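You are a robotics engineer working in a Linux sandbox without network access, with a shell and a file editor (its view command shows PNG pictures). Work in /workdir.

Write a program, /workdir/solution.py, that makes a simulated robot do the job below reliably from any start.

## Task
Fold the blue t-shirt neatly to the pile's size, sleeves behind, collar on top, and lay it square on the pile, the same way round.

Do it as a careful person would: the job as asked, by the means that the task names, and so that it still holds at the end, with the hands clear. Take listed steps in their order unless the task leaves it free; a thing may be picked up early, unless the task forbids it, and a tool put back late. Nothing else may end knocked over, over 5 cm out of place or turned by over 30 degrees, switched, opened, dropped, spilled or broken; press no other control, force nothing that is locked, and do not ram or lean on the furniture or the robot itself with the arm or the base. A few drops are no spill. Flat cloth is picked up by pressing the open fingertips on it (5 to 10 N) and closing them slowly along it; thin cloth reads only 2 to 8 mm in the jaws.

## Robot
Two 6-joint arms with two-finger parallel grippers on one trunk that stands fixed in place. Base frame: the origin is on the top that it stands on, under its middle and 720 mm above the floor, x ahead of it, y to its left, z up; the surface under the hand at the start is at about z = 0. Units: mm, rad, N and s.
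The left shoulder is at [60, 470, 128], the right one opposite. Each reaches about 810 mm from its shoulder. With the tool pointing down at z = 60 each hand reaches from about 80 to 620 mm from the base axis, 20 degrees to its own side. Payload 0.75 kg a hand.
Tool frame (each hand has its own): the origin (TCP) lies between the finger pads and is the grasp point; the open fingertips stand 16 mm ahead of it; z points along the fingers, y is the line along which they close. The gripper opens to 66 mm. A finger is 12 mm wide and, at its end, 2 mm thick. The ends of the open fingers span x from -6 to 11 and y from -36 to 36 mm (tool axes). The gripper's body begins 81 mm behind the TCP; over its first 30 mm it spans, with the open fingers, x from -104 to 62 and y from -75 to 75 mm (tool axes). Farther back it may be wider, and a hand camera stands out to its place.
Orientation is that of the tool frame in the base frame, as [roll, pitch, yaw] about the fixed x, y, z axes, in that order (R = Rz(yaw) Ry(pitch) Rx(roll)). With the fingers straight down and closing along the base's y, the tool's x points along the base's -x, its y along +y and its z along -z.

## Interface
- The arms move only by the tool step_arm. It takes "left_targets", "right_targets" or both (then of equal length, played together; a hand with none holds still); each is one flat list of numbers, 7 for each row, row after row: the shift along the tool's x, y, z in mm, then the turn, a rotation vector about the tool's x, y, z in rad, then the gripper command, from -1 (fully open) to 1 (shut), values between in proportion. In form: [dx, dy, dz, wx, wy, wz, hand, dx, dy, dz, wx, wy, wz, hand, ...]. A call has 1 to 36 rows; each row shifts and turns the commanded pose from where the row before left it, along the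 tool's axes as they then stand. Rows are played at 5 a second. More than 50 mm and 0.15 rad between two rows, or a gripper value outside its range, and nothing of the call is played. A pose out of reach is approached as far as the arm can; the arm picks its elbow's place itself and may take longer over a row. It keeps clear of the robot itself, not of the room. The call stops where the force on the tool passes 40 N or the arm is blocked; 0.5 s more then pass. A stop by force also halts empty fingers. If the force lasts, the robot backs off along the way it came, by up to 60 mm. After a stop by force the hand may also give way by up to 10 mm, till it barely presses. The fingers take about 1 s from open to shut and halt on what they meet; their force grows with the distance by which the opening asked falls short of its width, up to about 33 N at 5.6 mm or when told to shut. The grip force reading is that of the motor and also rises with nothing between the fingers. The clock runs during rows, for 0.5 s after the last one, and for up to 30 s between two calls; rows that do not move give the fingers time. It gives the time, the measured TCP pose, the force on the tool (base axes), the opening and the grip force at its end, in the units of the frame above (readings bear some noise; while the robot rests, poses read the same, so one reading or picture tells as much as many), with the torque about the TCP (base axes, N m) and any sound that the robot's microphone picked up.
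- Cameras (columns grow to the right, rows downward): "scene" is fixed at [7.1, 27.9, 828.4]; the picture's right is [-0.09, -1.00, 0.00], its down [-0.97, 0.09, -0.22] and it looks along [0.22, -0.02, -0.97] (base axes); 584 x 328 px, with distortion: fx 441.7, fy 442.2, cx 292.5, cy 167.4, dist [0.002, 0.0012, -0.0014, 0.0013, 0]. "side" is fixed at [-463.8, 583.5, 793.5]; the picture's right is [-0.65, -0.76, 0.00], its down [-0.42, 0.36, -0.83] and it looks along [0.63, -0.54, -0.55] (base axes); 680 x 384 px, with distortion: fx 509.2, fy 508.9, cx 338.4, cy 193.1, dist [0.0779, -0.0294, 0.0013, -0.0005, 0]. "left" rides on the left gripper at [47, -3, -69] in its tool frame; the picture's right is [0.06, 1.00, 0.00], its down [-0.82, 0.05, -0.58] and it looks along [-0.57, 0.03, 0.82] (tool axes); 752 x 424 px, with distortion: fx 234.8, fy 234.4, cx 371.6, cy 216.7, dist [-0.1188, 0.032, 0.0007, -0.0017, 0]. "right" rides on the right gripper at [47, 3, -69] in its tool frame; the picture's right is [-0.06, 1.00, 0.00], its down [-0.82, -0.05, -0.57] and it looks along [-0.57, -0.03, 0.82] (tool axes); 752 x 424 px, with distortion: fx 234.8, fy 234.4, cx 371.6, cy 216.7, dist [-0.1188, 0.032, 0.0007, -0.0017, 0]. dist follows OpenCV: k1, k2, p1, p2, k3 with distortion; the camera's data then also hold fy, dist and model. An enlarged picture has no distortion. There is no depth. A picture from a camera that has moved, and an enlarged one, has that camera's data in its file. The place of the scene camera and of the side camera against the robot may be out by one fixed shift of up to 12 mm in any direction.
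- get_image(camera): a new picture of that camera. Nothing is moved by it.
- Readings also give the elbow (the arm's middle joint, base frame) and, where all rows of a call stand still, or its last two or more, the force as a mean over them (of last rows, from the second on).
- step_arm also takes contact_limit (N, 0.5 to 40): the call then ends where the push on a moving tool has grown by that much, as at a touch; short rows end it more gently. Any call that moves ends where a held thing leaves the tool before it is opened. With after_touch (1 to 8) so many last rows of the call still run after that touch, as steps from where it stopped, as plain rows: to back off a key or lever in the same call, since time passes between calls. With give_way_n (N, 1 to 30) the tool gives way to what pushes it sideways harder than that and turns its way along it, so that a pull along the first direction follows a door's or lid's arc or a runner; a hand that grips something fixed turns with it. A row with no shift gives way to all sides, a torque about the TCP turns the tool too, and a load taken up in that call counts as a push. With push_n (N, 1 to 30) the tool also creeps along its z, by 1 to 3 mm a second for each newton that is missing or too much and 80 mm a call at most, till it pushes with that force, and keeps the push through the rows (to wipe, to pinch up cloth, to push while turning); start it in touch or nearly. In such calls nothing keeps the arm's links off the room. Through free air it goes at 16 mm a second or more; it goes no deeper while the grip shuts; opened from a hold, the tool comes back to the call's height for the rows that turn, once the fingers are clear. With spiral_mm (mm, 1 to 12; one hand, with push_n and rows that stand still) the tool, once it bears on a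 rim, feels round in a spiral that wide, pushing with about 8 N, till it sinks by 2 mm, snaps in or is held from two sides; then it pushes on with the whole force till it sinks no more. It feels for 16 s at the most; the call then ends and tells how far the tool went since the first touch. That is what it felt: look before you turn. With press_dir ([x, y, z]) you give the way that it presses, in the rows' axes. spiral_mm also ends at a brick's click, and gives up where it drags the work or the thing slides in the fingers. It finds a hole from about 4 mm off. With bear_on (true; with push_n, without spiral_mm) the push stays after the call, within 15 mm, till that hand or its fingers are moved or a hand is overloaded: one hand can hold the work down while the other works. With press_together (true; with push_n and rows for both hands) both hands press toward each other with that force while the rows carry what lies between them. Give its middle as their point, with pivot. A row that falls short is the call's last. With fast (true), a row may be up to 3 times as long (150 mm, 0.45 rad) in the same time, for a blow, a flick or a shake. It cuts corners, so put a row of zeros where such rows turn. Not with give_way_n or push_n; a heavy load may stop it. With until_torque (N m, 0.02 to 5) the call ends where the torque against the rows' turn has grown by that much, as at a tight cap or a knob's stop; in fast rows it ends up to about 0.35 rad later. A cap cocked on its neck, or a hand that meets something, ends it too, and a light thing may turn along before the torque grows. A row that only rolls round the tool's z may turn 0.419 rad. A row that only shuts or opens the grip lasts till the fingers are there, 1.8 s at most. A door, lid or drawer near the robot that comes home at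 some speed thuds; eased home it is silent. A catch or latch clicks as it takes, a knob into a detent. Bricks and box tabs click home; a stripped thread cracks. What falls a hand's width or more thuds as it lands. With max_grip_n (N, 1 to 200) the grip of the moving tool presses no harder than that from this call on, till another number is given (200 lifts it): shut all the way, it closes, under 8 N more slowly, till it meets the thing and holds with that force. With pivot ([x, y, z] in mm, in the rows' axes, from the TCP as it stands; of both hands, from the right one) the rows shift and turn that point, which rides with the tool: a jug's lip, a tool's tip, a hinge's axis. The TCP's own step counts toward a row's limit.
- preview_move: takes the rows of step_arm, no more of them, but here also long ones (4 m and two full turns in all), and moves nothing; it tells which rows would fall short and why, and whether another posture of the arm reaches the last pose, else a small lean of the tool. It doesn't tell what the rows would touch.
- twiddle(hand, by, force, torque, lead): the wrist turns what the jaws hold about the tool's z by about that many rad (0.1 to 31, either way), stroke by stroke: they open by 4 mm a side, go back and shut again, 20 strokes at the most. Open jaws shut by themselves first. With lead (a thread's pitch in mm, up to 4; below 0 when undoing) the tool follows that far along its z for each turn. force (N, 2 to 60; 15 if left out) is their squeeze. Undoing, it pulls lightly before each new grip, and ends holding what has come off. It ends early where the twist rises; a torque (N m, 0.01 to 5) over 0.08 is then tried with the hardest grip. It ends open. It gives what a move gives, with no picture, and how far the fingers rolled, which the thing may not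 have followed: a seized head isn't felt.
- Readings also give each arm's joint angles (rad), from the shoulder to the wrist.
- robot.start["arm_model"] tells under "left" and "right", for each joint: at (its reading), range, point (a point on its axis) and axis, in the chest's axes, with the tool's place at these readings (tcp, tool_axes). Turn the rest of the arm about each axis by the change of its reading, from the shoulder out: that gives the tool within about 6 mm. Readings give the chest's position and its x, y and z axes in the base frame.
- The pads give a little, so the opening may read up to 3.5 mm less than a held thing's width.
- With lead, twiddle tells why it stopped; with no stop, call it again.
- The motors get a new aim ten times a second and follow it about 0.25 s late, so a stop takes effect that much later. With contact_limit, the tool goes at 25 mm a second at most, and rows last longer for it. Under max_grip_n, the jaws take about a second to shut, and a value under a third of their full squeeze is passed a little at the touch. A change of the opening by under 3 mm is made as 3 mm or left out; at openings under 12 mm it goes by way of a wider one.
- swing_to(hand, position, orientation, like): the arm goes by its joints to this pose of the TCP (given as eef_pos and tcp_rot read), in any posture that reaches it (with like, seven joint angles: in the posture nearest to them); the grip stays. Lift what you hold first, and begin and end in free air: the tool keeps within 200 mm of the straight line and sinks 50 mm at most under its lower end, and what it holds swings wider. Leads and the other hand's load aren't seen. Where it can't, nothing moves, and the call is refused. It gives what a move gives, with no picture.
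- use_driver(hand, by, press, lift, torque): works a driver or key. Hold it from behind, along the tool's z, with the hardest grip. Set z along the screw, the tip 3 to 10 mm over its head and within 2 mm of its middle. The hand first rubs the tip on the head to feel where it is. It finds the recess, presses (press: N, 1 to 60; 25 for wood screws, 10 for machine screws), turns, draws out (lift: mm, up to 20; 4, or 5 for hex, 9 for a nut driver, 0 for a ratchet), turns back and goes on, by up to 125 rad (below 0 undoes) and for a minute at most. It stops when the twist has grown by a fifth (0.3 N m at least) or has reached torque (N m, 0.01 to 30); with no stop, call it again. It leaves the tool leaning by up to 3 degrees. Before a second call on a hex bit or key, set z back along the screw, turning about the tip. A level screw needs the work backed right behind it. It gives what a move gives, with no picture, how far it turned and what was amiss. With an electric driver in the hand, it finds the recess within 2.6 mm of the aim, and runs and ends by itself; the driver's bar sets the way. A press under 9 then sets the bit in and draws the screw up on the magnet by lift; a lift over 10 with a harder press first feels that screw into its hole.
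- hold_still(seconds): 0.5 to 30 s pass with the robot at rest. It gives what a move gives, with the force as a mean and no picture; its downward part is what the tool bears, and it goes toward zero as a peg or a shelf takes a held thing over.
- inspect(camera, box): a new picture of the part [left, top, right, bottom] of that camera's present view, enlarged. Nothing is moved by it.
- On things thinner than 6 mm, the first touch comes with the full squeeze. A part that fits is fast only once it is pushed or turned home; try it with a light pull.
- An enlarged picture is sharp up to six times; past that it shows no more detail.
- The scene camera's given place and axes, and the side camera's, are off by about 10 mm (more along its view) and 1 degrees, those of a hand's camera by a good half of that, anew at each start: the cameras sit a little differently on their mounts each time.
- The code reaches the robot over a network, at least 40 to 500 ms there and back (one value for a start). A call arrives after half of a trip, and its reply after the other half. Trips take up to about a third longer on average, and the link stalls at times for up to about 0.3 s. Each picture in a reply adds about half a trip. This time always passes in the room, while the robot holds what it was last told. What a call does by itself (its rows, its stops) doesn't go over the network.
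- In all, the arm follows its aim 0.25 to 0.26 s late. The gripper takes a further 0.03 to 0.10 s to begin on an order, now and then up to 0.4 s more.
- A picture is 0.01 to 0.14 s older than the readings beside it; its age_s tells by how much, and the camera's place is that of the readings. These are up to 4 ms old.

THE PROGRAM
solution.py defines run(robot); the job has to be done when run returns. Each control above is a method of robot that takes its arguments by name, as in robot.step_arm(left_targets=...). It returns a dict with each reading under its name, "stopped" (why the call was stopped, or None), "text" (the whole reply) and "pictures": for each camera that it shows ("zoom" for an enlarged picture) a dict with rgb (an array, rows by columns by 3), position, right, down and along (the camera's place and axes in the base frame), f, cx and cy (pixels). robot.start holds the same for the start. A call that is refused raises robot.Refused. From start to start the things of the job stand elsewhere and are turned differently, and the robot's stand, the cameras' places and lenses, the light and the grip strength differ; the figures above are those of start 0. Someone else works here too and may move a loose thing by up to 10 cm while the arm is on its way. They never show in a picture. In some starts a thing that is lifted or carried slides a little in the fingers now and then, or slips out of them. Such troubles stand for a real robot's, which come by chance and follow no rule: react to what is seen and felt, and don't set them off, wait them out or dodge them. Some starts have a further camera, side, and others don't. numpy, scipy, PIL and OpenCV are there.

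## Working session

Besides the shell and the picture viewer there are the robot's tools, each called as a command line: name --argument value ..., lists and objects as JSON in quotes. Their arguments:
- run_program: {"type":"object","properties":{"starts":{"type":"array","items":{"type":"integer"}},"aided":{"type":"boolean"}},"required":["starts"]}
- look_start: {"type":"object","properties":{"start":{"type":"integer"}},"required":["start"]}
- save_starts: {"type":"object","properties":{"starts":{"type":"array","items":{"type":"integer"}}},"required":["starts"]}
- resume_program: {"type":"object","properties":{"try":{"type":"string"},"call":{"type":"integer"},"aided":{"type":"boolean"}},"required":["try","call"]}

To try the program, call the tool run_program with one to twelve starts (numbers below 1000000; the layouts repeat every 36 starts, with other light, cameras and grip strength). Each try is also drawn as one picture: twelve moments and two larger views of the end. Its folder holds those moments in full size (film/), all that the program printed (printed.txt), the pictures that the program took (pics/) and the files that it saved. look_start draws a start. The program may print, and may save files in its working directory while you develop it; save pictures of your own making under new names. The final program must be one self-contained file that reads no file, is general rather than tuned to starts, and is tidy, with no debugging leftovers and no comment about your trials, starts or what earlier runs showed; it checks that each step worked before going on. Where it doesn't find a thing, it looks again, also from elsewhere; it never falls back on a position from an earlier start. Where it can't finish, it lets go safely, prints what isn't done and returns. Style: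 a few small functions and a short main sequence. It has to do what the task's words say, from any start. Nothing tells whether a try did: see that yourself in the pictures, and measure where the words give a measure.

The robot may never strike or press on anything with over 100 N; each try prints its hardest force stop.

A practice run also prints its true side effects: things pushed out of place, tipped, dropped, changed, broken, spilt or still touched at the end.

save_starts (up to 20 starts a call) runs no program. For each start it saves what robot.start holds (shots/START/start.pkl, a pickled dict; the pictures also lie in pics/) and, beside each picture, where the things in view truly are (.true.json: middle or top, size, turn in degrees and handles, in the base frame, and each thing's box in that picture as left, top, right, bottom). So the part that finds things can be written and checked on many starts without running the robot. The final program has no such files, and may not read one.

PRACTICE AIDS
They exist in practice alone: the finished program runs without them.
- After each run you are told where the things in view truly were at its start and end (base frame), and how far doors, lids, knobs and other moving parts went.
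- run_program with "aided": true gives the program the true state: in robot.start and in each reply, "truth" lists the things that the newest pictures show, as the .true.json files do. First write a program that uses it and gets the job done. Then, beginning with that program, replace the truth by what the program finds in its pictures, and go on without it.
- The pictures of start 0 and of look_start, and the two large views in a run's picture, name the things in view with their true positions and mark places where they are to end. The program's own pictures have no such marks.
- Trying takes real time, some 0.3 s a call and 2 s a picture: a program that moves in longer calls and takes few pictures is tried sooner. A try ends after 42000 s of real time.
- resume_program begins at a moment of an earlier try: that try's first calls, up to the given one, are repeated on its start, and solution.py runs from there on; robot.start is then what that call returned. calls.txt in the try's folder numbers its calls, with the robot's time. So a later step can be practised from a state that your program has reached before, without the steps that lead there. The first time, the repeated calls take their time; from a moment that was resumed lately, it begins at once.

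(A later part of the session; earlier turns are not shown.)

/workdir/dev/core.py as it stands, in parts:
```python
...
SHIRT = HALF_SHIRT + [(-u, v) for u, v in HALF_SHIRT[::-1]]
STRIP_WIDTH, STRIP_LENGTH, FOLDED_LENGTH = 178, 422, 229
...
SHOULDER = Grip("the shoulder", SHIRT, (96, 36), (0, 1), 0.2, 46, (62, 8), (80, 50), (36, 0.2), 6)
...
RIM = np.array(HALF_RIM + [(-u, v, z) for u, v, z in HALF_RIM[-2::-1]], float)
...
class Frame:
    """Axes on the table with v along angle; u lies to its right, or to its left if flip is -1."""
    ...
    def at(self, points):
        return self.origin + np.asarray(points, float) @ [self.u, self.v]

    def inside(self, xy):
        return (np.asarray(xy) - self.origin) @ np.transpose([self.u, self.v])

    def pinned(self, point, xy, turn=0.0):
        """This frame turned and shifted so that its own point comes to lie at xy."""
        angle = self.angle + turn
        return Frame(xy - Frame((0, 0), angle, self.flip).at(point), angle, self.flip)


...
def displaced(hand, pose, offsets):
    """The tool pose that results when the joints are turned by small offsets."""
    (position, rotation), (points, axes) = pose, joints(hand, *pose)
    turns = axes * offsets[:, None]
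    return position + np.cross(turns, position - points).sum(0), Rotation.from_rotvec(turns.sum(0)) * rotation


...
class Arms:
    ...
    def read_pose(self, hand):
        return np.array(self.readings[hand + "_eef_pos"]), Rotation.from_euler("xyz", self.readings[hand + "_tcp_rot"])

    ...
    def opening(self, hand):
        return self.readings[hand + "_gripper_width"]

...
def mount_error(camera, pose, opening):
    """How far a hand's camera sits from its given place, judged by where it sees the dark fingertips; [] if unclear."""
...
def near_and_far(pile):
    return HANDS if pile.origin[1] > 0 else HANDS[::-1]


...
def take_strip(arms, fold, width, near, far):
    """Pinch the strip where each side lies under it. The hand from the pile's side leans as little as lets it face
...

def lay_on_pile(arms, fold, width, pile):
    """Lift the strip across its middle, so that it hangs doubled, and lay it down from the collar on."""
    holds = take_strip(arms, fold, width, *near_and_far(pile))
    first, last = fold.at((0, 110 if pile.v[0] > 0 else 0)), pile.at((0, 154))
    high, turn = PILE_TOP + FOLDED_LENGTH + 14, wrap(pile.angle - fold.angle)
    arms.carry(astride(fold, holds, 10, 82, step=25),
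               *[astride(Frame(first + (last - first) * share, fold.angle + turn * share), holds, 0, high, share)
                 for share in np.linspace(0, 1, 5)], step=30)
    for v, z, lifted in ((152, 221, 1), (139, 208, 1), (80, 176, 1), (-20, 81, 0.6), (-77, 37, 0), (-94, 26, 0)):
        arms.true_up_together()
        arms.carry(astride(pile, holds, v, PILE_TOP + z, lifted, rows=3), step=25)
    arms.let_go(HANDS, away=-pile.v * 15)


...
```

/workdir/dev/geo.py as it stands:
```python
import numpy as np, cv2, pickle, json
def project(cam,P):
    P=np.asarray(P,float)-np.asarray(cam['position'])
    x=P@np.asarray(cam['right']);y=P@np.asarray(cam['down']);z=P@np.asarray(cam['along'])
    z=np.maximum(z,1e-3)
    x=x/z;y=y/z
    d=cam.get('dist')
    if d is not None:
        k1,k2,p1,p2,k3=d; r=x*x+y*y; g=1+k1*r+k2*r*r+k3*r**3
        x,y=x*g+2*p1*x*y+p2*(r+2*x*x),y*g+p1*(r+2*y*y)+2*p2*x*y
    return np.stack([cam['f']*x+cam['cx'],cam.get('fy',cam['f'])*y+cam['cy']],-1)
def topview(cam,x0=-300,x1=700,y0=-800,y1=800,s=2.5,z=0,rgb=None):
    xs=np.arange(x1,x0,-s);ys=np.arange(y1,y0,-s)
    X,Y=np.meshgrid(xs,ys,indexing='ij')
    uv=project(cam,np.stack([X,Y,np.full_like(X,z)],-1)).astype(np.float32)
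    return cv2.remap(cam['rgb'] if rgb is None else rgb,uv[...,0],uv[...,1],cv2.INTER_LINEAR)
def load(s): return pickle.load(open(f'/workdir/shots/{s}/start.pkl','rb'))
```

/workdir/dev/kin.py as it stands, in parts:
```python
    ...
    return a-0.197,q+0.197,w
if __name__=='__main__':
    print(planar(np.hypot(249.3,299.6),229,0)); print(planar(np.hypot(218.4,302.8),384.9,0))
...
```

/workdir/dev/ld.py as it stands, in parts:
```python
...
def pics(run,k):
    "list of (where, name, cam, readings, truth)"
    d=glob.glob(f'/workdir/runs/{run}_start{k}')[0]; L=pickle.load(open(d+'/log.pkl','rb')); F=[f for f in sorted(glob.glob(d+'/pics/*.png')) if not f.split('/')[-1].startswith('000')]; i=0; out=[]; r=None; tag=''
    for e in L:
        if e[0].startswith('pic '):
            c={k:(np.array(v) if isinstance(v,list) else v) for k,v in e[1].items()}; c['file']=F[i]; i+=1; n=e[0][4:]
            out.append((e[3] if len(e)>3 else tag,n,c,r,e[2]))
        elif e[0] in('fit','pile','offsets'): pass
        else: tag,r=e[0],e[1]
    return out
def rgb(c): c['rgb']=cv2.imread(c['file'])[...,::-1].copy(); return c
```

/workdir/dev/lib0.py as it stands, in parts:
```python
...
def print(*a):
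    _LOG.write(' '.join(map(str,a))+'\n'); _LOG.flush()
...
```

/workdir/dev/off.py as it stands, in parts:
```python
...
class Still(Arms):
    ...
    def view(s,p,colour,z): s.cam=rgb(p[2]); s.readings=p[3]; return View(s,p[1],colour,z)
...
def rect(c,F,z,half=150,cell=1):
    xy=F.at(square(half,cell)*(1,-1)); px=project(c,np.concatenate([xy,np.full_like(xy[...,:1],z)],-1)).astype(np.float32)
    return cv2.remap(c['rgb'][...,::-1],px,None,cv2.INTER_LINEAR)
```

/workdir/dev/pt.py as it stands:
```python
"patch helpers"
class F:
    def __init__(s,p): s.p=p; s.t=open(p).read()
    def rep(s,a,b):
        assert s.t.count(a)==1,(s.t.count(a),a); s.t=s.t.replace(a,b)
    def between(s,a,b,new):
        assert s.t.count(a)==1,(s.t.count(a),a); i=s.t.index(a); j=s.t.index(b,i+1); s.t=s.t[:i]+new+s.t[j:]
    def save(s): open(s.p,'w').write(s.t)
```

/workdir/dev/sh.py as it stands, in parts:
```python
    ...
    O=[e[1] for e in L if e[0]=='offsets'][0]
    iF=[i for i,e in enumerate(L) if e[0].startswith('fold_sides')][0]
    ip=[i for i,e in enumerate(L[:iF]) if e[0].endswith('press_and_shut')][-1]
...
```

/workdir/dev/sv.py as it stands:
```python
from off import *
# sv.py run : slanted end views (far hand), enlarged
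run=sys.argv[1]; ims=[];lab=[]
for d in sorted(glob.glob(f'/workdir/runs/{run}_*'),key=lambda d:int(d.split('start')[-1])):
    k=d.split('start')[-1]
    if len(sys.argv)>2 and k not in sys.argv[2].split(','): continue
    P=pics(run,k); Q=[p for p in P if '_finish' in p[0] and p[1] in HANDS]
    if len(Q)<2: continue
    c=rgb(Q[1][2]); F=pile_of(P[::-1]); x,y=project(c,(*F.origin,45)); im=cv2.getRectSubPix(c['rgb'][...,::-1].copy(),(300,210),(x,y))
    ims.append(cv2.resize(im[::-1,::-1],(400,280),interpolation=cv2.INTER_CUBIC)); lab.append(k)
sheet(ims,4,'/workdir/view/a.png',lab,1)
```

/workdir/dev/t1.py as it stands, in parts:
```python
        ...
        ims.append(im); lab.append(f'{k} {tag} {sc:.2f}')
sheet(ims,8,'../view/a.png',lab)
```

View /workdir/view/a.png

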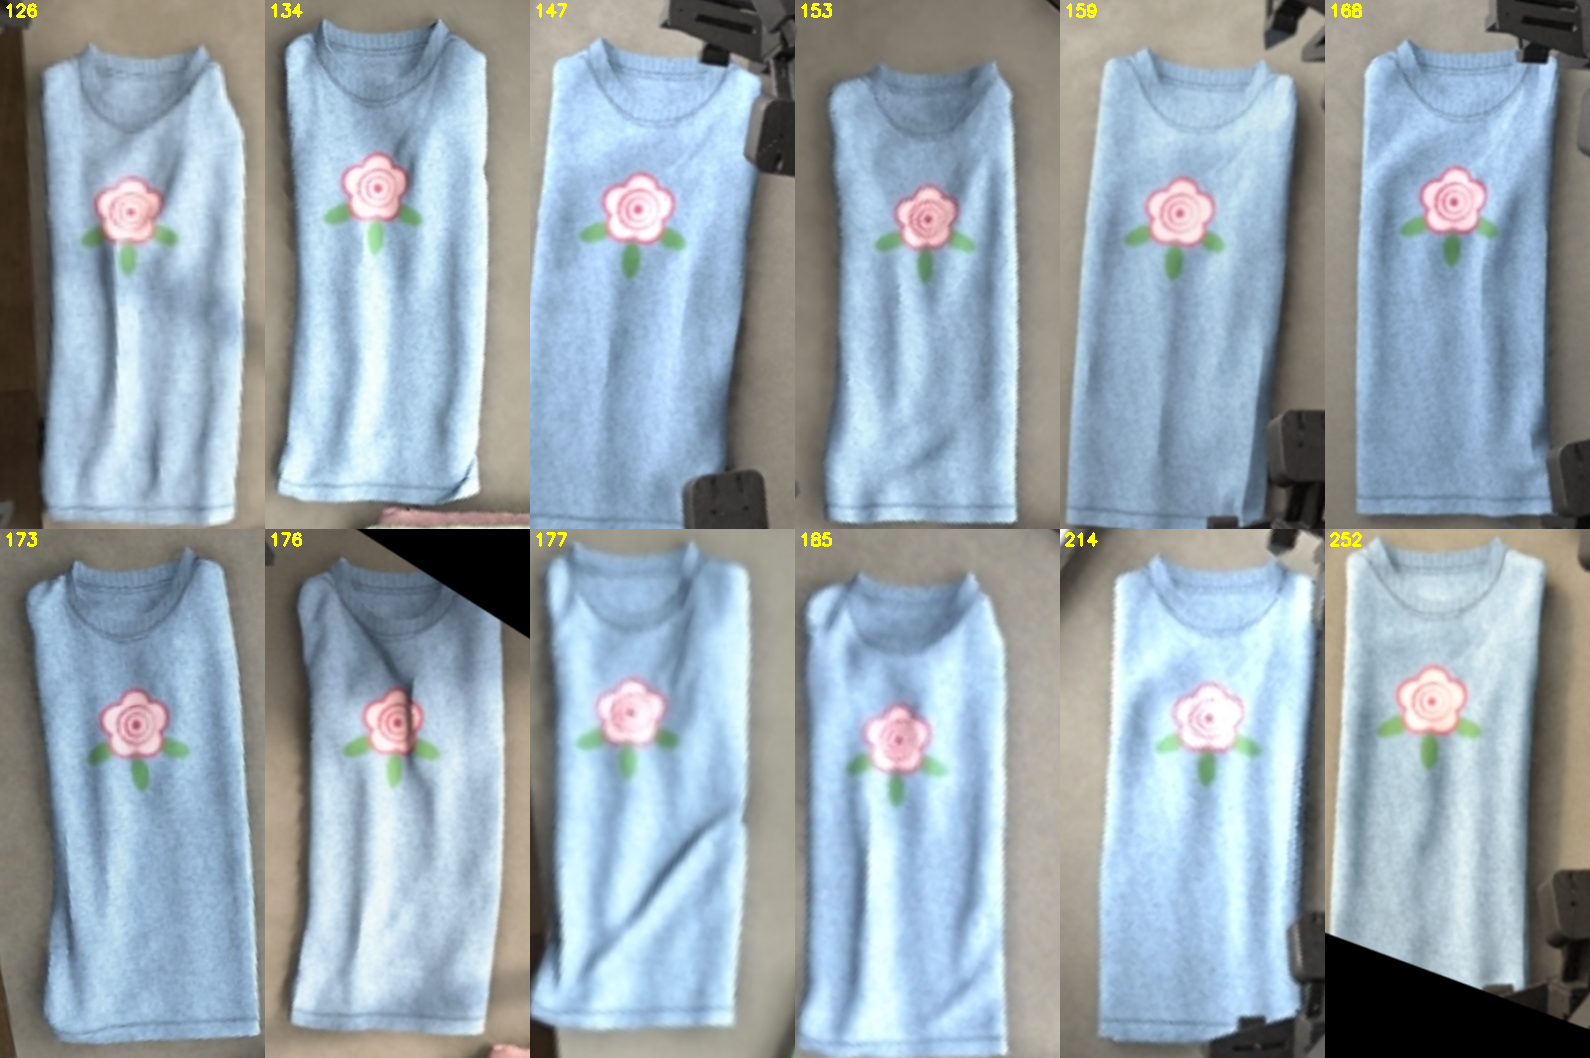

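```bash
cd /workdir/dev; cat ld.py sheet.py; cat > shv.py <<'E'
from off import *
# the three shoulder views with the fitted outline and the true neck
def shoulder(run,k):
    d=f'/workdir/runs/{run}_start{k}'; L=pickle.load(open(d+'/log.pkl','rb')); P=pics(run,k); S=Still(); S.offsets=[e[1] for e in L if e[0]=='offsets'][0]
    iF=[i for i,p in enumerate(P) if 'fold_sides' in p[0]][0]; idx=[i for i in range(iF) if 'home_in' in P[i][0] and P[i][1]=='right'][-3:]
    for p in P[:idx[0]]:
        if p[1]=='right': S.cam=rgb(p[2]); S.readings=p[3]; S.mounts['right']+=mount_error(S.cam,S.read_pose('right'),S.opening('right'))
    V=[S.view(P[i],blue,6) for i in idx]
    jF=[i for i,e in enumerate(L) if e[0].startswith('fold_sides')][0]; F=[Frame(*e[1:4]) for e in L[:jF] if e[0]=='fit'][-3:]
    t=[x for x in P[idx[-1]][4] if 'blue' in x['name']][-1]
    return V,F,np.array(t['neck'])
if __name__=='__main__':
    I=[]
    for a in sys.argv[1:]:
        V,F,n=shoulder(*a.split(':')); G=Frame(F[-1].at((50,30)),F[-1].angle,F[-1].flip)
        for v,f in list(zip(V,F))[::2]:
            im=rect(v.camera,G,6,130,.65).copy(); px=lambda xy:np.int32((G.inside(xy)*(1,-1)+130)/.65)
            cv2.polylines(im,[px(f.at(SHIRT))],True,(0,0,255),1); cv2.circle(im,tuple(px(n[:2]).tolist()),3,(0,255,0),-1); cv2.circle(im,tuple(px(f.at(SHOULDER.point)).tolist()),3,(0,0,255),-1)
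            im=im[::-1].copy(); cv2.putText(im,a,(3,16),0,.6,(0,255,255),2); I.append(im)
    h=len(I)//4+(len(I)%4>0); I+=[I[0]*0]*(4*h-len(I)); cv2.imwrite('../view/a.png',np.vstack([np.hstack(I[4*i:4*i+4]) for i in range(h)]))
E
python3 shv.py 035:177 035:126 035:134 035:176 034:137 034:123 034:140 035:185
```

```text
import pickle,glob,cv2,numpy as np,json
from scipy.spatial.transform import Rotation as Rot
def pics(run,k):
    "list of (where, name, cam, readings, truth)"
    d=glob.glob(f'/workdir/runs/{run}_start{k}')[0]; L=pickle.load(open(d+'/log.pkl','rb')); F=[f for f in sorted(glob.glob(d+'/pics/*.png')) if not f.split('/')[-1].startswith('000')]; i=0; out=[]; r=None; tag=''
    for e in L:
        if e[0].startswith('pic '):
            c={k:(np.array(v) if isinstance(v,list) else v) for k,v in e[1].items()}; c['file']=F[i]; i+=1; n=e[0][4:]
            out.append((e[3] if len(e)>3 else tag,n,c,r,e[2]))
        elif e[0] in('fit','pile','offsets'): pass
        else: tag,r=e[0],e[1]
    return out
def rgb(c): c['rgb']=cv2.imread(c['file'])[...,::-1].copy(); return c
import cv2,numpy as np,sys
def sheet(ims,cols,out,labels=None,scale=1):
    ims=[cv2.resize(i,None,fx=scale,fy=scale,interpolation=cv2.INTER_AREA) if scale!=1 else i.copy() for i in ims]
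    h=max(i.shape[0] for i in ims); w=max(i.shape[1] for i in ims)
    rows=(len(ims)+cols-1)//cols
    S=np.zeros((rows*h,cols*w,3),np.uint8)
    for k,i in enumerate(ims):
        if labels: cv2.putText(i,str(labels[k]),(4,16),0,0.55,(0,255,255),2)
        S[k//cols*h:k//cols*h+i.shape[0],k%cols*w:k%cols*w+i.shape[1]]=i
    cv2.imwrite(out,S)
```

View /workdir/view/a.png

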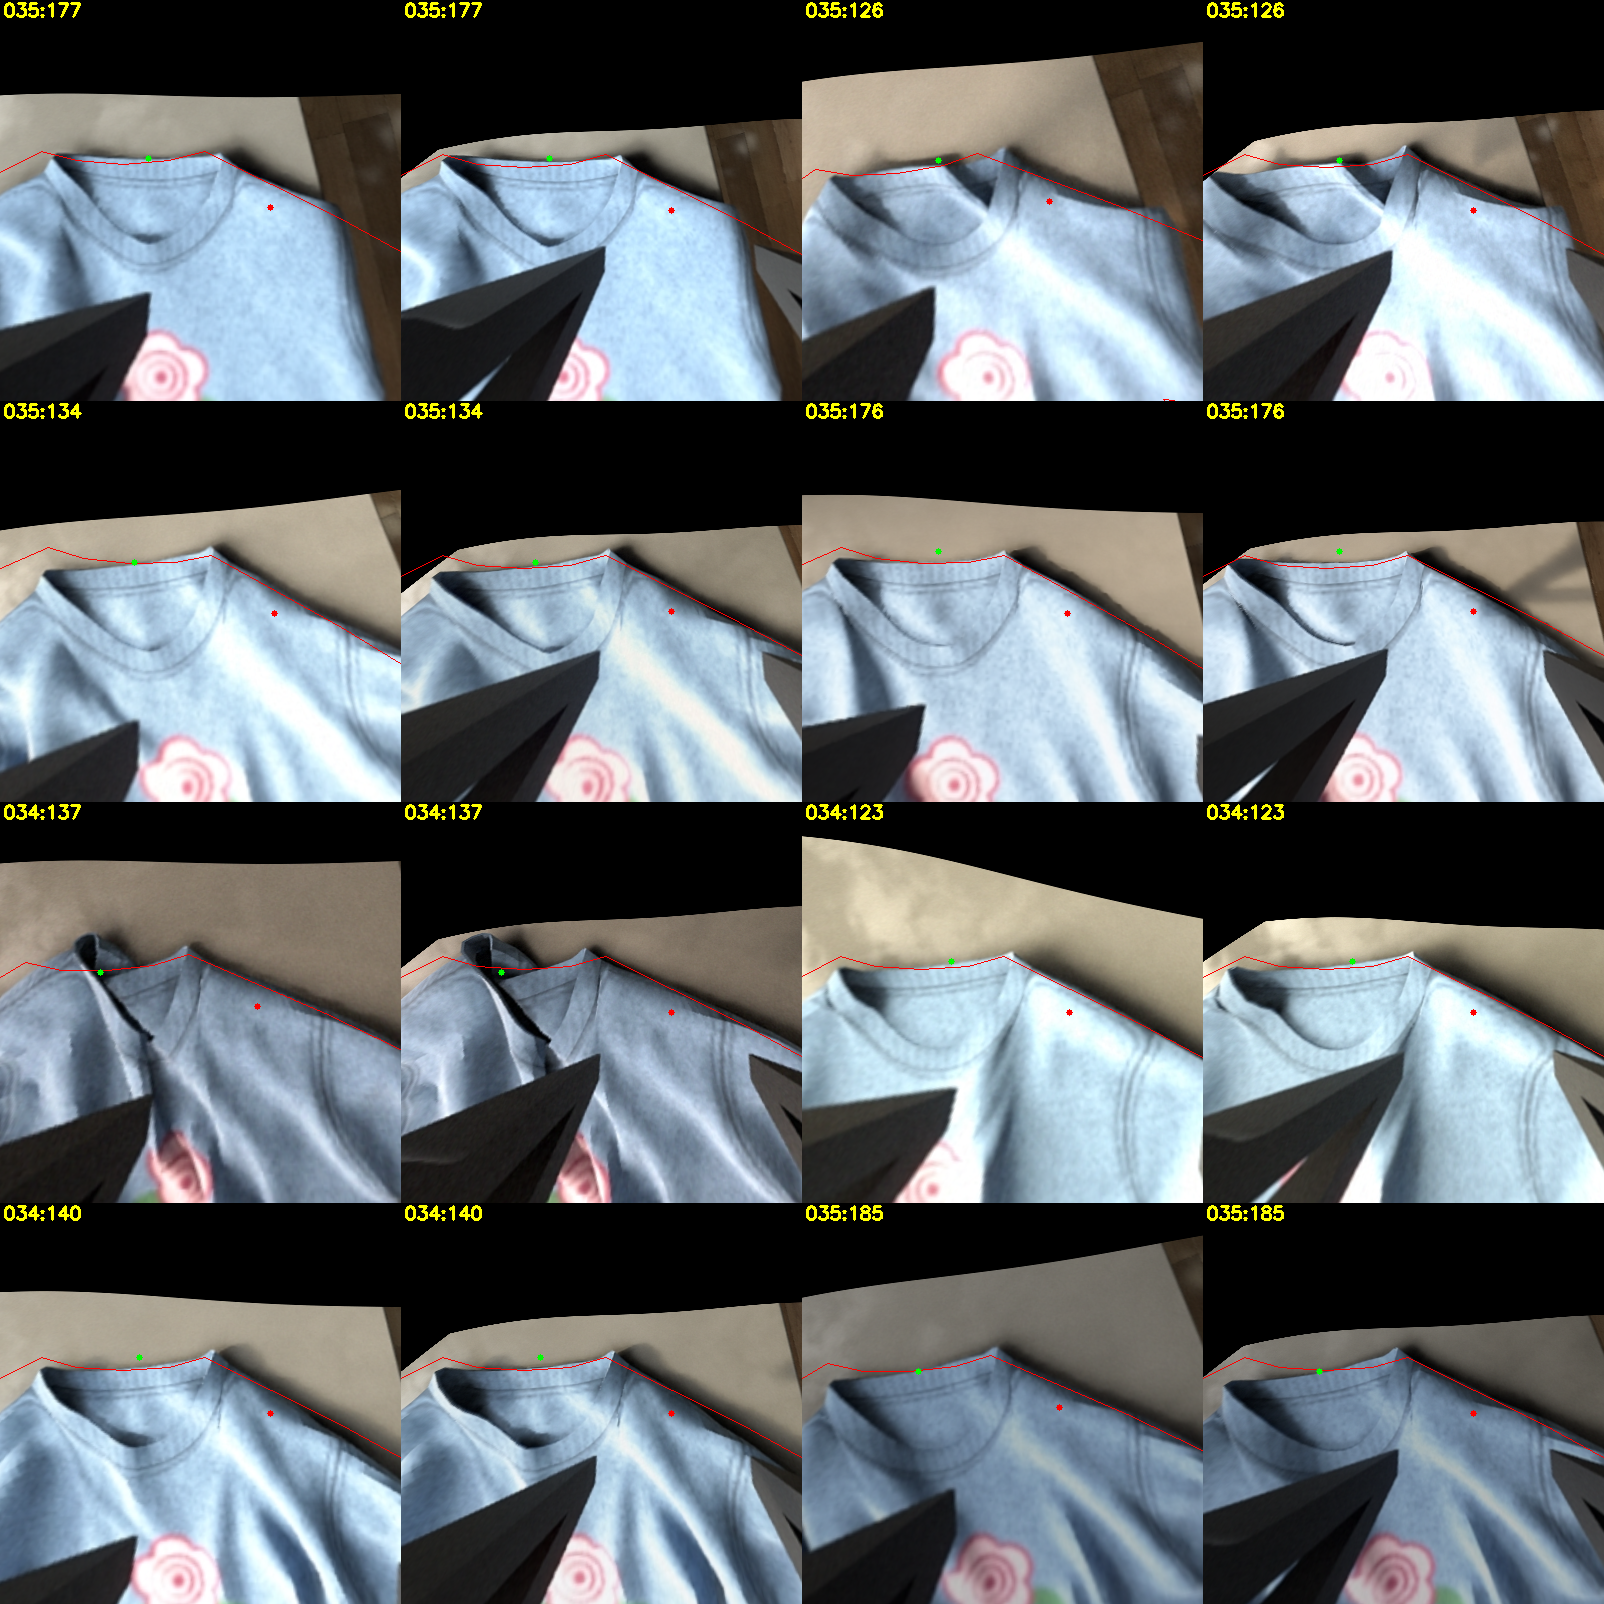

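```bash
cd /workdir/dev; python3 - <<'E'
from off import *
P=pics('035','185'); 
for t in P[-1][4]: print(t)
E
grep -H "TRUTH end" ../runs/035_*/log.txt | awk 'NR%2==1' | cut -d_ -f2- ; python3 lg.py 035
```

```text
{'name': 'blue t-shirt', 'centre': [145.0, 203.0, 56.0], 'corners': [[271.0, 241.0, 63.0], [69.0, 325.0, 46.0], [10.0, 154.0, 37.0], [192.0, 78.0, 62.0]], 'top_z': 81.0, 'own_corners': [[62.0, 168.0, 48.0], [119.0, 273.0, 47.0], [98.0, 226.0, 43.0], [71.0, 227.0, 47.0]], 'lies_open': 0.31, 'neck': [36.0, 269.0, 43.0]}
{'name': 'folded t-shirt', 'centre': [140.0, 219.0, 31.0], 'size': [189.0, 229.0, 21.0], 'yaw': 62.0, 'tilt': 0, 'foot_top_z': [21.0, 42.0]}
{'name': 'folded t-shirt', 'centre': [132.0, 216.0, 10.0], 'size': [189.0, 229.0, 21.0], 'yaw': 59.0, 'tilt': 0, 'foot_top_z': [-2.0, 22.0]}
start126/log.txt:  TRUTH end [[-50, 56, 47], [32, 49, 48], [-26, 55, 43], [11, 69, 48], [-20, 122, 37]] top 81.0 corners [[-103, -105], [79, -104], [54, 119], [-112, 99]]
start134/log.txt:  TRUTH end [[-34, 51, 54], [41, 39, 44], [14, 58, 43], [25, 59, 56], [-4, 115, 43]] top 84.0 corners [[85, -98], [97, 94], [-103, 101], [-89, -111]]
start147/log.txt:  TRUTH end [[-37, 61, 46], [70, 42, 61], [-19, 48, 67], [15, 54, 43], [24, 114, 43]] top 79.0 corners [[92, -115], [117, 87], [-72, 115], [-94, -98]]
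start153/log.txt:  TRUTH end [[-33, 44, 52], [24, 40, 56], [-2, 37, 46], [28, 57, 54], [0, 112, 43]] top 80.0 corners [[-82, -110], [87, -103], [52, 128], [-98, 92]]
start159/log.txt:  TRUTH end [[-37, 59, 46], [63, 42, 56], [21, 63, 57], [9, 72, 47], [17, 116, 42]] top 83.0 corners [[85, -115], [104, 96], [-90, 109], [-86, -97]]
start168/log.txt:  TRUTH end [[-33, 58, 47], [50, 51, 49], [-3, 61, 57], [15, 24, 47], [-2, 115, 42]] top 81.0 corners [[81, -115], [94, 110], [-96, 102], [-88, -103]]
start173/log.txt:  TRUTH end [[-75, 49, 54], [20, 61, 54], [-12, 59, 43], [-14, 74, 47], [-4, 120, 35]] top 82.0 corners [[-109, -96], [71, -105], [80, 121], [-115, 95]]
start176/log.txt:  TRUTH end [[-49, 46, 52], [16, 38, 56], [-12, 31, 50], [4, 53, 46], [-6, 117, 43]] top 82.0 corners [[88, -104], [88, 96], [-104, 101], [-95, -103]]
start177/log.txt:  TRUTH end [[-46, 74, 43], [36, 47, 49], [40, 45, 46], [42, 57, 63], [-30, 111, 43]] top 87.0 corners [[81, -110], [89, 93], [-107, 93], [-75, -111]]
start185/log.txt:  TRUTH end [[-82, 45, 48], [38, 44, 47], [-14, 40, 43], [-25, 65, 47], [-5, 115, 43]] top 81.0 corners [[81, -105], [60, 112], [-118, 84], [-100, -112]]
start214/log.txt:  TRUTH end [[-64, 52, 47], [35, 58, 55], [-34, 54, 56], [16, 57, 43], [8, 118, 41]] top 81.0 corners [[-89, -113], [92, -105], [107, 103], [-98, 104]]
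start252/log.txt:  TRUTH end [[-28, 37, 47], [42, 37, 57], [-17, 56, 52], [-7, 38, 43], [11, 110, 43]] top 81.0 corners [[-96, -99], [83, -118], [108, 93], [-72, 109]]
126 B pile err [ 2.3 11.3] 2.5
    F |  6   9 -10 |  1   3   1 |  2   1   1 |  4   0   0 |  4   0   1 |  6  -1   1 |  5   1  -6   end [-38. -93.] 62
    N |  3   4 -12 | -2  -2  -1 | -2  -1   0 | -2  -1   2 | -5   2  -1 | -5   2   2 | -6   1  -4   end [ 34. -93.] 64
134 B pile err [-0.2  2.2] -0.3
    F | -1   5 -10 | -1  -3  -4 | -1  -2  -1 | -2  -2   5 | -1   0   5 | -1   0   0 |  2   2   1   end [-39. -92.] 69
    N |  2   6 -12 |  2   0   0 |  1  -2  -1 |  2   1   1 |  0   0   2 | -1  -1   0 |  1   0  -1   end [ 40. -94.] 67
147 A pile err [-1.8  2.4] 0.1
    F |  6  -5 -10 |  2  -1   1 |  0   3  -6 | -1   0   5 | -3   3  -4 |  0   1   1 | -2   5   2   end [-47. -89.] 70
    N |  2  -4  -9 |  0  -1   0 | -2   2  -2 |  1   2   2 | -2  -1  -1 |  0   0  -2 |  1   1  -1   end [ 50. -93.] 67
153 B pile err [1.6 9.4] 1.0
    F | -2   6 -13 | -2  -1   0 | -2  -1   1 | -3  -3   2 | -4   0   3 |  1   0   0 |  0   3   1   end [-44. -91.] 69
    N |  4   1 -12 |  0   1   0 |  1  -1   0 |  2   2   1 | -1   0   0 |  2  -1   1 | -1   1   0   end [ 40. -93.] 68
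159 A pile err [0.8 4.8] -1.5
    F |  3  -7 -13 | -1  -1   4 | -1   1   0 | -2   2   0 | -3   2   2 |  0   3  -5 |  0   5   1   end [-48. -89.] 69
    N |  4  -3 -11 |  1  -1  -1 |  1   0  -1 |  1   0   3 | -2   0  -1 | -1   0   0 |  2   0  -1   end [ 49. -94.] 67
168 A pile err [1.9 0.1] 0.6
    F |  2  -7 -12 | -1   2  -1 | -3   2  -2 | -2   0   0 | -2   1   1 | -2   3  -2 |  0   4   2   end [-41. -90.] 70
    N |  5  -5 -10 |  2   0   3 |  0   2  -2 |  0   0   0 | -1   0   0 |  0   2  -2 |  1   0   0   end [ 41. -94.] 68
173 B pile err [-3.3 -2.7] -0.0
    F |  3  11 -11 |  1  -3   2 |  0   0  -1 | -1   0  -4 |  2   1  -1 |  0   1  -4 |  4   2   7   end [-56. -78.] 75
    N |  2   6  -9 |  0  -1   0 |  0  -1   0 | -1   0  -1 |  2   1  -1 | -2  -1   0 |  1   2   0   end [ 31. -78.] 68
176 B pile err [1.2 8.5] -0.7
    F | -2   0 -11 |  0   0  -1 |  0   0  -1 |  0  -4   1 | -1   0   3 | -2  -2   1 |  0   3   1   end [-46. -92.] 69
    N | -3   6 -13 | -1   1   1 |  0  -1  -1 |  1   1  -2 |  2   1   2 | -1  -2   1 |  0   2   0   end [ 41. -92.] 68
177 B pile err [-3.2  8.2] 0.8
    F |  2  -3 -12 |  0  -2  -8 | -1   1  10 |  1   3  -2 | -1   0   0 | -1  -1   1 | -1   3   0   end [-42. -92.] 68
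    N |  1   2 -12 | -1  -1   0 |  0  -1  -1 |  1  -2   0 |  0   1  -1 |  0  -1  -1 |  0   0   0   end [ 40. -94.] 68
185 B pile err [-1.6  3.1] 1.2
    F | -2   2 -13 |  0  -1  -1 |  0   0  -2 | -1   1   3 |  0  -2   3 | -1  -1   1 |  0   3   1   end [-41. -91.] 69
    N | -1   7 -13 |  0  -3   2 |  1   1  -1 |  0   1   0 |  0  -2   2 | -1  -1   2 | -1   1  -1   end [ 40. -93.] 67
214 A pile err [-3.1 -0.5] 2.4
    F | -1  -6 -11 |  2  -1   2 |  1   3   0 |  1   0   1 |  0   3   2 |  0   2  -2 |  1   2   1   end [-43. -93.] 69
    N | -4  -5 -14 | -1  -1   3 | -1   2  -4 |  1   0   0 |  1   1   1 |  2   3  -1 |  2   1   0   end [ 40. -93.] 68
252 A pile err [-3.4  4.8] -1.1
    F |  3  -8 -11 |  3   1  -8 |  0   2   4 |  1  -3   2 | -2   1   3 | -1   3   0 |  0   4   1   end [-43. -90.] 69
    N | -1  -5 -17 | -2   0   4 | -4   1  -5 | -2   0   0 | -2  -1   1 | -1   0   0 |  0  -1   0   end [ 44. -95.] 68
```

```bash
cd /workdir/dev; cat > sl.py <<'E'
from off import *
import re
# slack at the hem: true corners vs. edges seen; hands' last places in the planned strip frame
R=[]
for run in sys.argv[1:]:
  for d in sorted(glob.glob(f'/workdir/runs/{run}_*'),key=lambda d:int(d.split('start')[-1])):
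    k=d.split('start')[-1]; L=pickle.load(open(d+'/log.pkl','rb')); T=open(d+'/log.txt').read()
    m=re.findall(r'TRUTH strip (\[\[.*?\]\]) top ([\d.]+) corners (.*)',T)
    if not m: continue
    s=np.array(eval(m[0][0])); c=np.array(eval(m[0][2])); O=[e[1] for e in L if e[0]=='offsets'][0]
    B=[e for e in L if e[0]=='pile'][-1][1][1]>0; way=1 if B else -1
    o=np.array(re.findall(r'STRIP at \[(.*?)\]',T)[0].split(),float); F=Frame(o,1.47 if B else 2.1,way)
    M=[e for e in L if e[0]=='fold_sides']; r=M[-1][1]
    def tip(r,h):
        p,Q=displaced(h,(np.array(r[h+'_eef_pos']),Rotation.from_euler('xyz',r[h+'_tcp_rot'])),O[h]); t=p+Q.apply((0,0,12)); return np.r_[F.inside(t[:2]),t[2]]
    er=np.array(re.findall(r"errors \{'right': (?:np.float64\()?([-\d.]+)\)?, 'left': (?:np.float64\()?([-\d.]+)",T)[0],float)
    top=c[c[:,1]<200]; bot=c[c[:,1]>200]; s=s[[1,0,2,3,4] if B else [0,1,3,2,4]]
    if len(bot)!=2: continue
    lo,hi=np.sort(bot[:,0]); tl,th=np.sort(top[:,0]); used=(s[0,0]-lo)+(hi-lo)+(hi-s[1,0])
    w=[int(float(x)) for x in re.findall(r'WIDTH ([\d.]+)',T)]
    row=(B,*er,*tip(r,'right')[[0,2]],*tip(r,'left')[[0,2]],tl,th,lo,hi,s[0,0],s[1,0],used,s[2,0]-s[4,0],s[3,0]-s[4,0],s[4,0],w[1],w[4],w[3],float(m[0][1]))
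    R.append(row); print(run,k.rjust(3),'AB'[int(B)],'err %3d %3d | R %3d %2d L %3d %2d | top %4d %3d hem %4d %3d corners %3d %3d used %3d | cuffs %3d %3d neck %3d | w %d %d %d top %d'%row[1:])
R=np.array(R,float)
for B in(0,1): print('AB'[B],R[R[:,0]==B].mean(0),'\n sd',R[R[:,0]==B].std(0))
E
python3 sl.py 030 034 035 | sort -k3,3 -s; python3 nk.py 030 034 035 | tail -6; python3 sv.py 035
```

```text
A [  0.    0.3  -2.8  87.9  17.   76.1  15.4 -73.8  99.6 -81.8  97.7 -17.   57.  284.9  63.5 -34.1   7.1 182.5 178.3 177.7  24.9] 
B [  1.   -5.9  -3.8  79.6  14.7  74.7  15.6 -67.4  93.7 -86.2  95.4 -37.1  42.9 283.2  57.4 -46.    2.6 174.4 173.6 184.9  26.9] 
 sd [ 0.   9.2  6.1 10.7  1.   6.6  0.8  8.6 13.  11.5  8.3 11.4 19.  17.9  9.8 17.  10.6  4.8  6.7 17.   2.8]
 sd [ 0.   8.2 10.3  9.   0.8 11.1  1.3 15.9  9.7  9.4 10.3 13.1 16.1 14.8 13.6 15.3 13.3 12.2  7.5  7.2  2.5]
030  75 A err  12   2 | R 101 17 L  82 15 | top  -68 115 hem  -78 101 corners -10  70 used 278 | cuffs  56 -54 neck  22 | w 184 177 175 top 28
030  87 A err  -1  -1 | R  86 17 L  77 15 | top  -71  97 hem  -69 102 corners -17  55 used 270 | cuffs  73 -55 neck   8 | w 177 173 176 top 22
030  93 A err  -3  -6 | R  85 16 L  69 14 | top  -68 105 hem  -92  86 corners -23  62 used 271 | cuffs  66 -34 neck  10 | w 181 179 119 top 28
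030  96 A err  -2  -8 | R  85 15 L  69 15 | top  -82  96 hem  -78  91 corners -25  25 used 288 | cuffs  53 -17 neck   7 | w 184 165 152 top 25
030 142 A err -20 -10 | R  66 17 L  68 17 | top  -98  64 hem  -74  90 corners -21  54 used 253 | cuffs  80 -23 neck -23 | w 172 171 170 top 24
030 180 A err  -6   0 | R  82 15 L  77 15 | top  -78  97 hem  -86  98 corners -18  48 used 302 | cuffs  66 -37 neck   1 | w 178 175 189 top 22
034 111 A err   2   6 | R  91 17 L  85 16 | top  -74 105 hem  -71 107 corners  -1  77 used 278 | cuffs  81 -15 neck   2 | w 180 180 191 top 32
034 123 A err -20   9 | R  62 19 L  89 13 | top  -57  75 hem  -54 119 corners  11  59 used 298 | cuffs  79 -51 neck  -3 | w 175 175 177 top 23
034 127 A err  10  -2 | R  98 17 L  78 15 | top  -78 101 hem  -85  90 corners -30  40 used 280 | cuffs  54 -21 neck  10 | w 190 183 182 top 25
034 129 A err   6  -2 | R  93 17 L  76 14 | top  -64 116 hem  -90 101 corners -21  60 used 301 | cuffs  61 -16 neck  16 | w 186 192 191 top 22
034 132 A err   9  -7 | R  99 17 L  72 14 | top  -68 110 hem  -94  91 corners -26  38 used 306 | cuffs  59 -49 neck  17 | w 181 171 178 top 23
034 178 A err  -5 -12 | R  79 16 L  66 15 | top  -81  89 hem  -93  96 corners -27  55 used 296 | cuffs  69 -19 neck  -8 | w 185 179 191 top 28
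034 216 A err   5   5 | R  90 17 L  82 15 | top  -71 112 hem  -73 104 corners  -3  66 used 285 | cuffs  59  -9 neck  13 | w 186 190 181 top 25
035 147 A err  11  -1 | R 100 17 L  78 15 | top  -69 112 hem  -82 103 corners -15  97 used 258 | cuffs  59 -38 neck  19 | w 189 185 190 top 27
035 159 A err   2   1 | R  89 17 L  79 15 | top  -76  95 hem  -69 107 corners  -1  97 used 254 | cuffs  56 -14 neck  11 | w 189 186 181 top 27
035 168 A err   7  -4 | R  95 16 L  76 14 | top  -69 102 hem  -93  89 corners -24  43 used 297 | cuffs  48 -62 neck  17 | w 183 174 185 top 24
035 214 A err   6  -6 | R  93 16 L  72 15 | top  -80 102 hem  -92  91 corners -24  45 used 297 | cuffs  53 -51 neck   7 | w 185 178 187 top 23
035 252 A err  -7 -14 | R  79 15 L  63 15 | top  -77 100 hem  -99  92 corners -31  35 used 316 | cuffs  71 -49 neck   2 | w 180 177 184 top 21
030 100 B err -19  -4 | R  65 13 L  74 16 | top  -89  79 hem  -97  97 corners -48  46 used 294 | cuffs  74 -37 neck -20 | w 175 174 188 top 27
030 101 B err  16   7 | R 102 15 L  85 17 | top  -37 111 hem  -86  97 corners -29  78 used 259 | cuffs  50 -40 neck  14 | w 193 193 200 top 32
030 104 B err -13 -11 | R  72 14 L  66 12 | top  -79  85 hem  -81  83 corners -19  36 used 273 | cuffs  65 -45 neck   1 | w 151 170 175 top 26
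030 105 B err  -9  -7 | R  77 13 L  72 17 | top  -76  91 hem  -84 105 corners -36  38 used 304 | cuffs  64 -62 neck   4 | w 169 176 186 top 24
030 113 B err  -3  11 | R  81 14 L  91 17 | top  -78 103 hem  -76 109 corners -19  65 used 286 | cuffs  39 -67 neck  15 | w 186 183 195 top 26
030 118 B err  -9 -11 | R  75 14 L  66 15 | top  -82  85 hem  -89  92 corners -42  48 used 272 | cuffs  54 -41 neck  -3 | w 183 170 187 top 28
034 137 B err -12  15 | R  72 15 L  94 15 | top  -67  84 hem  -77 104 corners -25  46 used 291 | cuffs  75 -28 neck -20 | w 174 179 185 top 25
034 140 B err   5  -4 | R  93 14 L  74 15 | top  -53 105 hem  -95  99 corners -48  47 used 293 | cuffs  51 -66 neck  26 | w 178 166 186 top 28
034 141 B err -11 -16 | R  75 13 L  61 14 | top  -68  89 hem  -99  90 corners -52  22 used 304 | cuffs  68 -60 neck   0 | w 150 162 182 top 28
034 149 B err  -7 -14 | R  78 14 L  64 15 | top  -51  92 hem -103  79 corners -63  28 used 273 | cuffs  58 -35 neck  -1 | w 176 170 190 top 33
034 154 B err -10  -2 | R  75 13 L  76 17 | top  -58  93 hem  -83  85 corners -28  35 used 273 | cuffs  70 -42 neck  -7 | w 158 162 173 top 26
035 126 B err  -3 -20 | R  85 15 L  56 14 | top  -33 107 hem  -86  81 corners -51  28 used 255 | cuffs  47 -52 neck  15 | w 174 172 177 top 25
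035 134 B err   0   0 | R  86 15 L  79 16 | top  -80  99 hem  -80 100 corners -33  37 used 290 | cuffs  41 -60 neck  13 | w 184 167 178 top 28
035 153 B err  -8 -13 | R  76 14 L  64 16 | top  -61  93 hem  -87  90 corners -44  33 used 277 | cuffs  80 -43 neck  -5 | w 159 176 184 top 24
035 173 B err  -6   7 | R  77 16 L  84 16 | top  -86  87 hem  -86  98 corners -22  77 used 269 | cuffs  61 -37 neck  -8 | w 186 182 197 top 23
035 176 B err   7   6 | R  93 14 L  86 14 | top  -71 111 hem  -69 112 corners -36  44 used 282 | cuffs  39 -37 neck  23 | w 187 178 179 top 28
035 177 B err -12   5 | R  73 13 L  85 14 | top  -84  91 hem  -73 113 corners -20  46 used 306 | cuffs  32 -68 neck  12 | w 181 174 180 top 26
035 185 B err -12 -18 | R  70 13 L  59 14 | top  -60  82 hem -100  84 corners -52  19 used 297 | cuffs  65  -8 neck -13 | w 175 171 186 top 27
035 252 A dl  0.17  0.16 dz   3 hands u  -2  -5 yaw  -4 stretch   2 | neck  -3 >  11 foldend u  -6 yaw  -6 | v neck 110 fold -108 tips -87
B [   0.     0.1    0.2   -0.2   -1.4   -3.2   -0.2    6.9   -4.8   -6.4   -3.3    0.9  114.9 -101.9  -82.9] 
 sd [ 0.   0.1  0.   5.4  3.5  6.5  1.8  2.1 10.6 12.1  9.   2.6  5.8  6.4  4.7]
A [   1.     0.3    0.2   -2.    -2.7   -1.4   -3.9    5.9   -1.3   11.1   -1.1   -3.6  113.2 -104.4  -86.4] 
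 sd [ 0.   0.1  0.   4.9  8.4  3.6  3.8  3.5  6.5 11.   4.7  3.1  5.8  5.2  6.5]
const,A,dlf,dln,dz,u,neck0 [  -5.7   14.9   -5.1 -179.5   -0.4    0.6    0.5] +- [ 2.4  3.6 17.4 49.5  0.3  0.2  0.2] res 8.371086173206175
```

View /workdir/view/a.png

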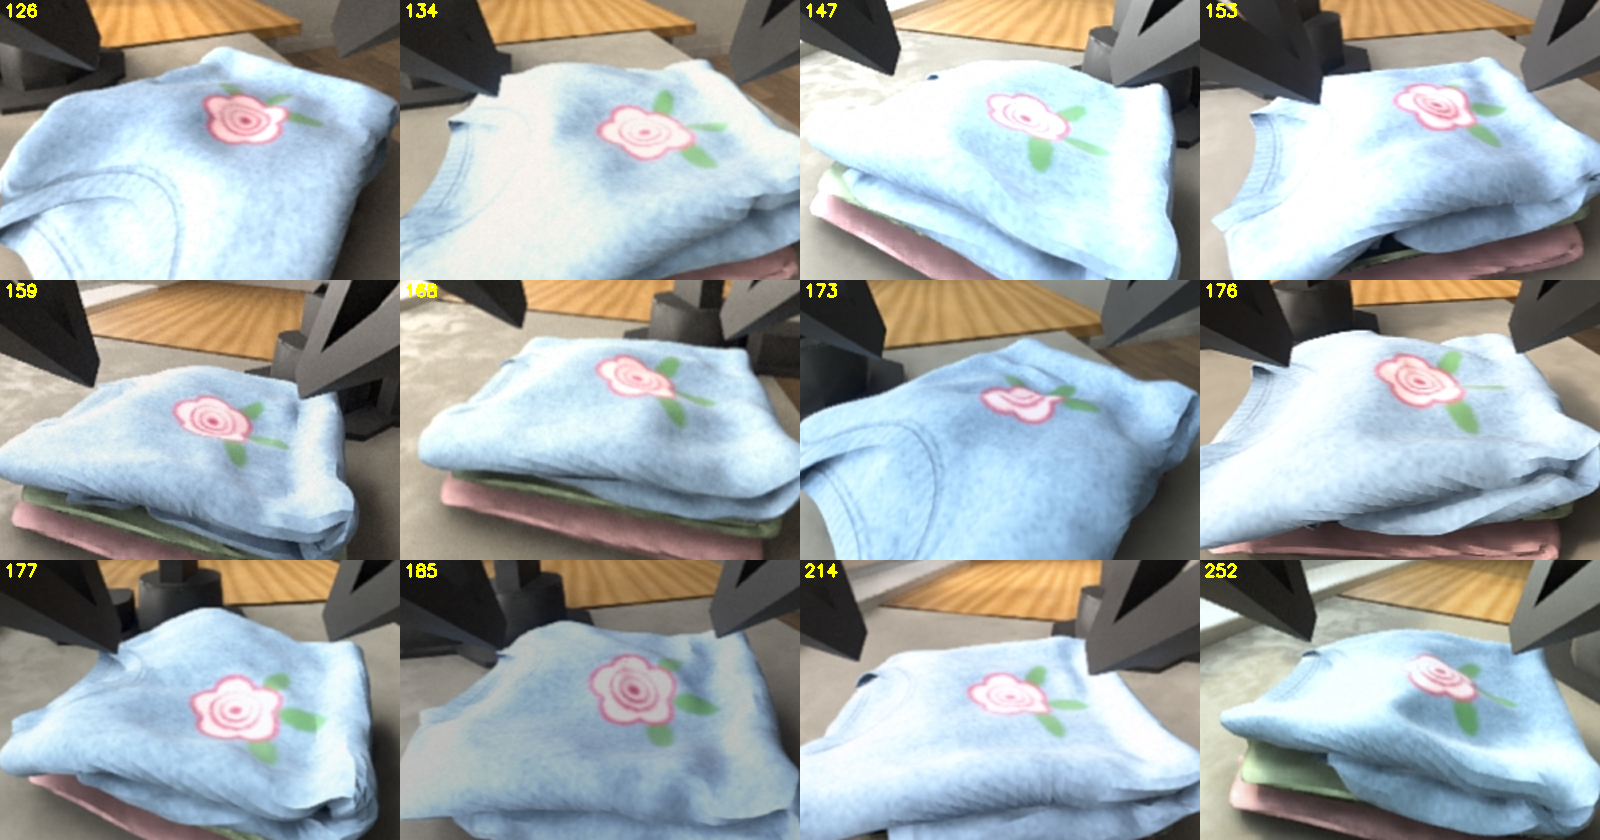

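```bash
cd /workdir/dev; cat kc.py | head -40; PYTHONPATH=. python3 - <<'E'
from pt import F
f=F('core.py')
f.rep('''def lay_on_pile(arms, fold, width, pile):
    """Lift the strip across its middle, so that it hangs doubled, and lay it down from the collar on."""
    holds = take_strip(arms, fold, width, *near_and_far(pile))
''','''def lay_on_pile(arms, fold, width, pile, way):
    """Lift the strip across its middle, so that it hangs doubled, and lay it down from the collar on.
    The collar end swings toward the side that was folded last, so the path is turned a little against that."""
    holds = take_strip(arms, fold, width, *near_and_far(pile))
    pile = pile.pinned(RIM[len(RIM) // 2, :2], pile.at(RIM[len(RIM) // 2, :2]), -0.04 * way)
'''.replace("pile = pile.pinned(RIM[len(RIM) // 2, :2], pile.at(RIM[len(RIM) // 2, :2]), -0.04 * way)","fold_end = (0, -FOLDED_LENGTH / 2)\n    pile = pile.pinned(fold_end, pile.at(fold_end), -0.04 * way)"))
f.rep("lay_on_pile(arms, fold, width, pile)\n    check","lay_on_pile(arms, fold, width, pile, way)\n    check")
f.save()
E
diff core.py core_v11.py
```

```text
"kinematic check of lay_on_pile over all layouts: python3 kc.py [core file] [layouts]"
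import sys,json,glob,pickle
exec(open(sys.argv[1] if len(sys.argv)>1 else 'core.py').read())
np.set_printoptions(suppress=True,precision=2,linewidth=200)
def pile(k):
    T=[t for f in glob.glob(f'/workdir/shots/{k}/pics/*.true.json') for t in json.load(open(f))['things'] if 'folded' in t['name']]
    T=sorted(T,key=lambda t:-t['centre'][2])
    if T: return Frame(T[0]['centre'][:2],np.radians(T[0]['yaw']+90))
    return {33:Frame((81,218),np.radians(152))}.get(k)
class Bot:
    def __init__(s): s.start=s.r={k:v for k,v in pickle.load(open('/workdir/shots/0/start.pkl','rb')).items() if k!='pictures'}; s.r['stopped']=None; s.log={h:[] for h in HANDS}
    def step_arm(s,**a):
        for h in HANDS:
            p=np.array(s.r[h+'_eef_pos'],float); R=Rotation.from_euler('xyz',s.r[h+'_tcp_rot'])
            for r in np.reshape(a.get(h+'_targets',[]),(-1,7)):
                p=p+R.apply(r[:3]); R=R*Rotation.from_rotvec(r[3:6]); s.r[h+'_gripper_width']=max(5,33*(1-r[6])); s.r[h+'_grip_force']=25
                f=R.apply([0,0,1]); w=p-200*f; (up,),(fo,)=posture(h,w[None]); yaw=heading(w-ARM_ROOT[h]); ac=np.r_[left_of(unit(yaw)),0]
                s.log[h].append((*p,r[6],yaw,np.arccos(fo@f),np.arctan2(f@ac,f@np.cross(ac,fo)),np.linalg.norm((w-ARM_ROOT[h])[:2]),np.linalg.norm(w-ARM_ROOT[h]),*f))
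            s.r[h+'_eef_pos']=list(p); s.r[h+'_tcp_rot']=list(R.as_euler('xyz'))
        return dict(s.r)
for k in (map(int,sys.argv[2].split(',')) if len(sys.argv)>2 else range(36)):
    P=pile(k)
    if not P: print(k,'no pile'); continue
    way=-np.sign(P.v[0]); b=Bot(); A=Arms(b); A.park(); S=free_place(P,way); b.log={h:[] for h in HANDS}
    lay_on_pile(A,Frame(S.at((0,223)),S.angle+np.pi),178,P); o='%2d %s n%3d'%(k,'AB'[int(way>0)],len(b.log['left']))
    for h,sg in zip(HANDS[::int(way)],(-1,1)):
        L=np.array(b.log[h]); i=np.flatnonzero(L[:,3]==1); H=L[i[0]+14:i[-1]]; H=H[np.argmax(H[:,2]>280):]; j=np.flatnonzero(H[:,2]>150)[-1]; inw=np.arctan2(sg*H[:,9:11]@P.u,-H[:,11])[max(0,j-16):j]
        o+=' | pitch %.2f roll %5.2f %5.2f d %.2f yaw d %.2f r %3d far %3d lean %.2f %.2f'%(L[:,5].min(),L[:,6].min(),L[:,6].max(),np.abs(wrap(np.diff(L[:,6]))).max(),np.abs(np.diff(L[:,4])).max(),L[:,7].min(),L[:,8].max(),inw.min(),inw.max())
    print(o,'| miss %d'%np.linalg.norm(into_reach(HANDS[::int(way)][1],P.at((-60,160)),271)))
769,771c769,770
< def lay_on_pile(arms, fold, width, pile, way):
<     """Lift the strip across its middle, so that it hangs doubled, and lay it down from the collar on.
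<     The collar end swings toward the side that was folded last, so the path is turned a little against that."""
---
> def lay_on_pile(arms, fold, width, pile):
>     """Lift the strip across its middle, so that it hangs doubled, and lay it down from the collar on."""
773,774d771
<     fold_end = (0, -FOLDED_LENGTH / 2)
<     pile = pile.pinned(fold_end, pile.at(fold_end), -0.04 * way)
810c807
<     lay_on_pile(arms, fold, width, pile, way)
---
>     lay_on_pile(arms, fold, width, pile)
```

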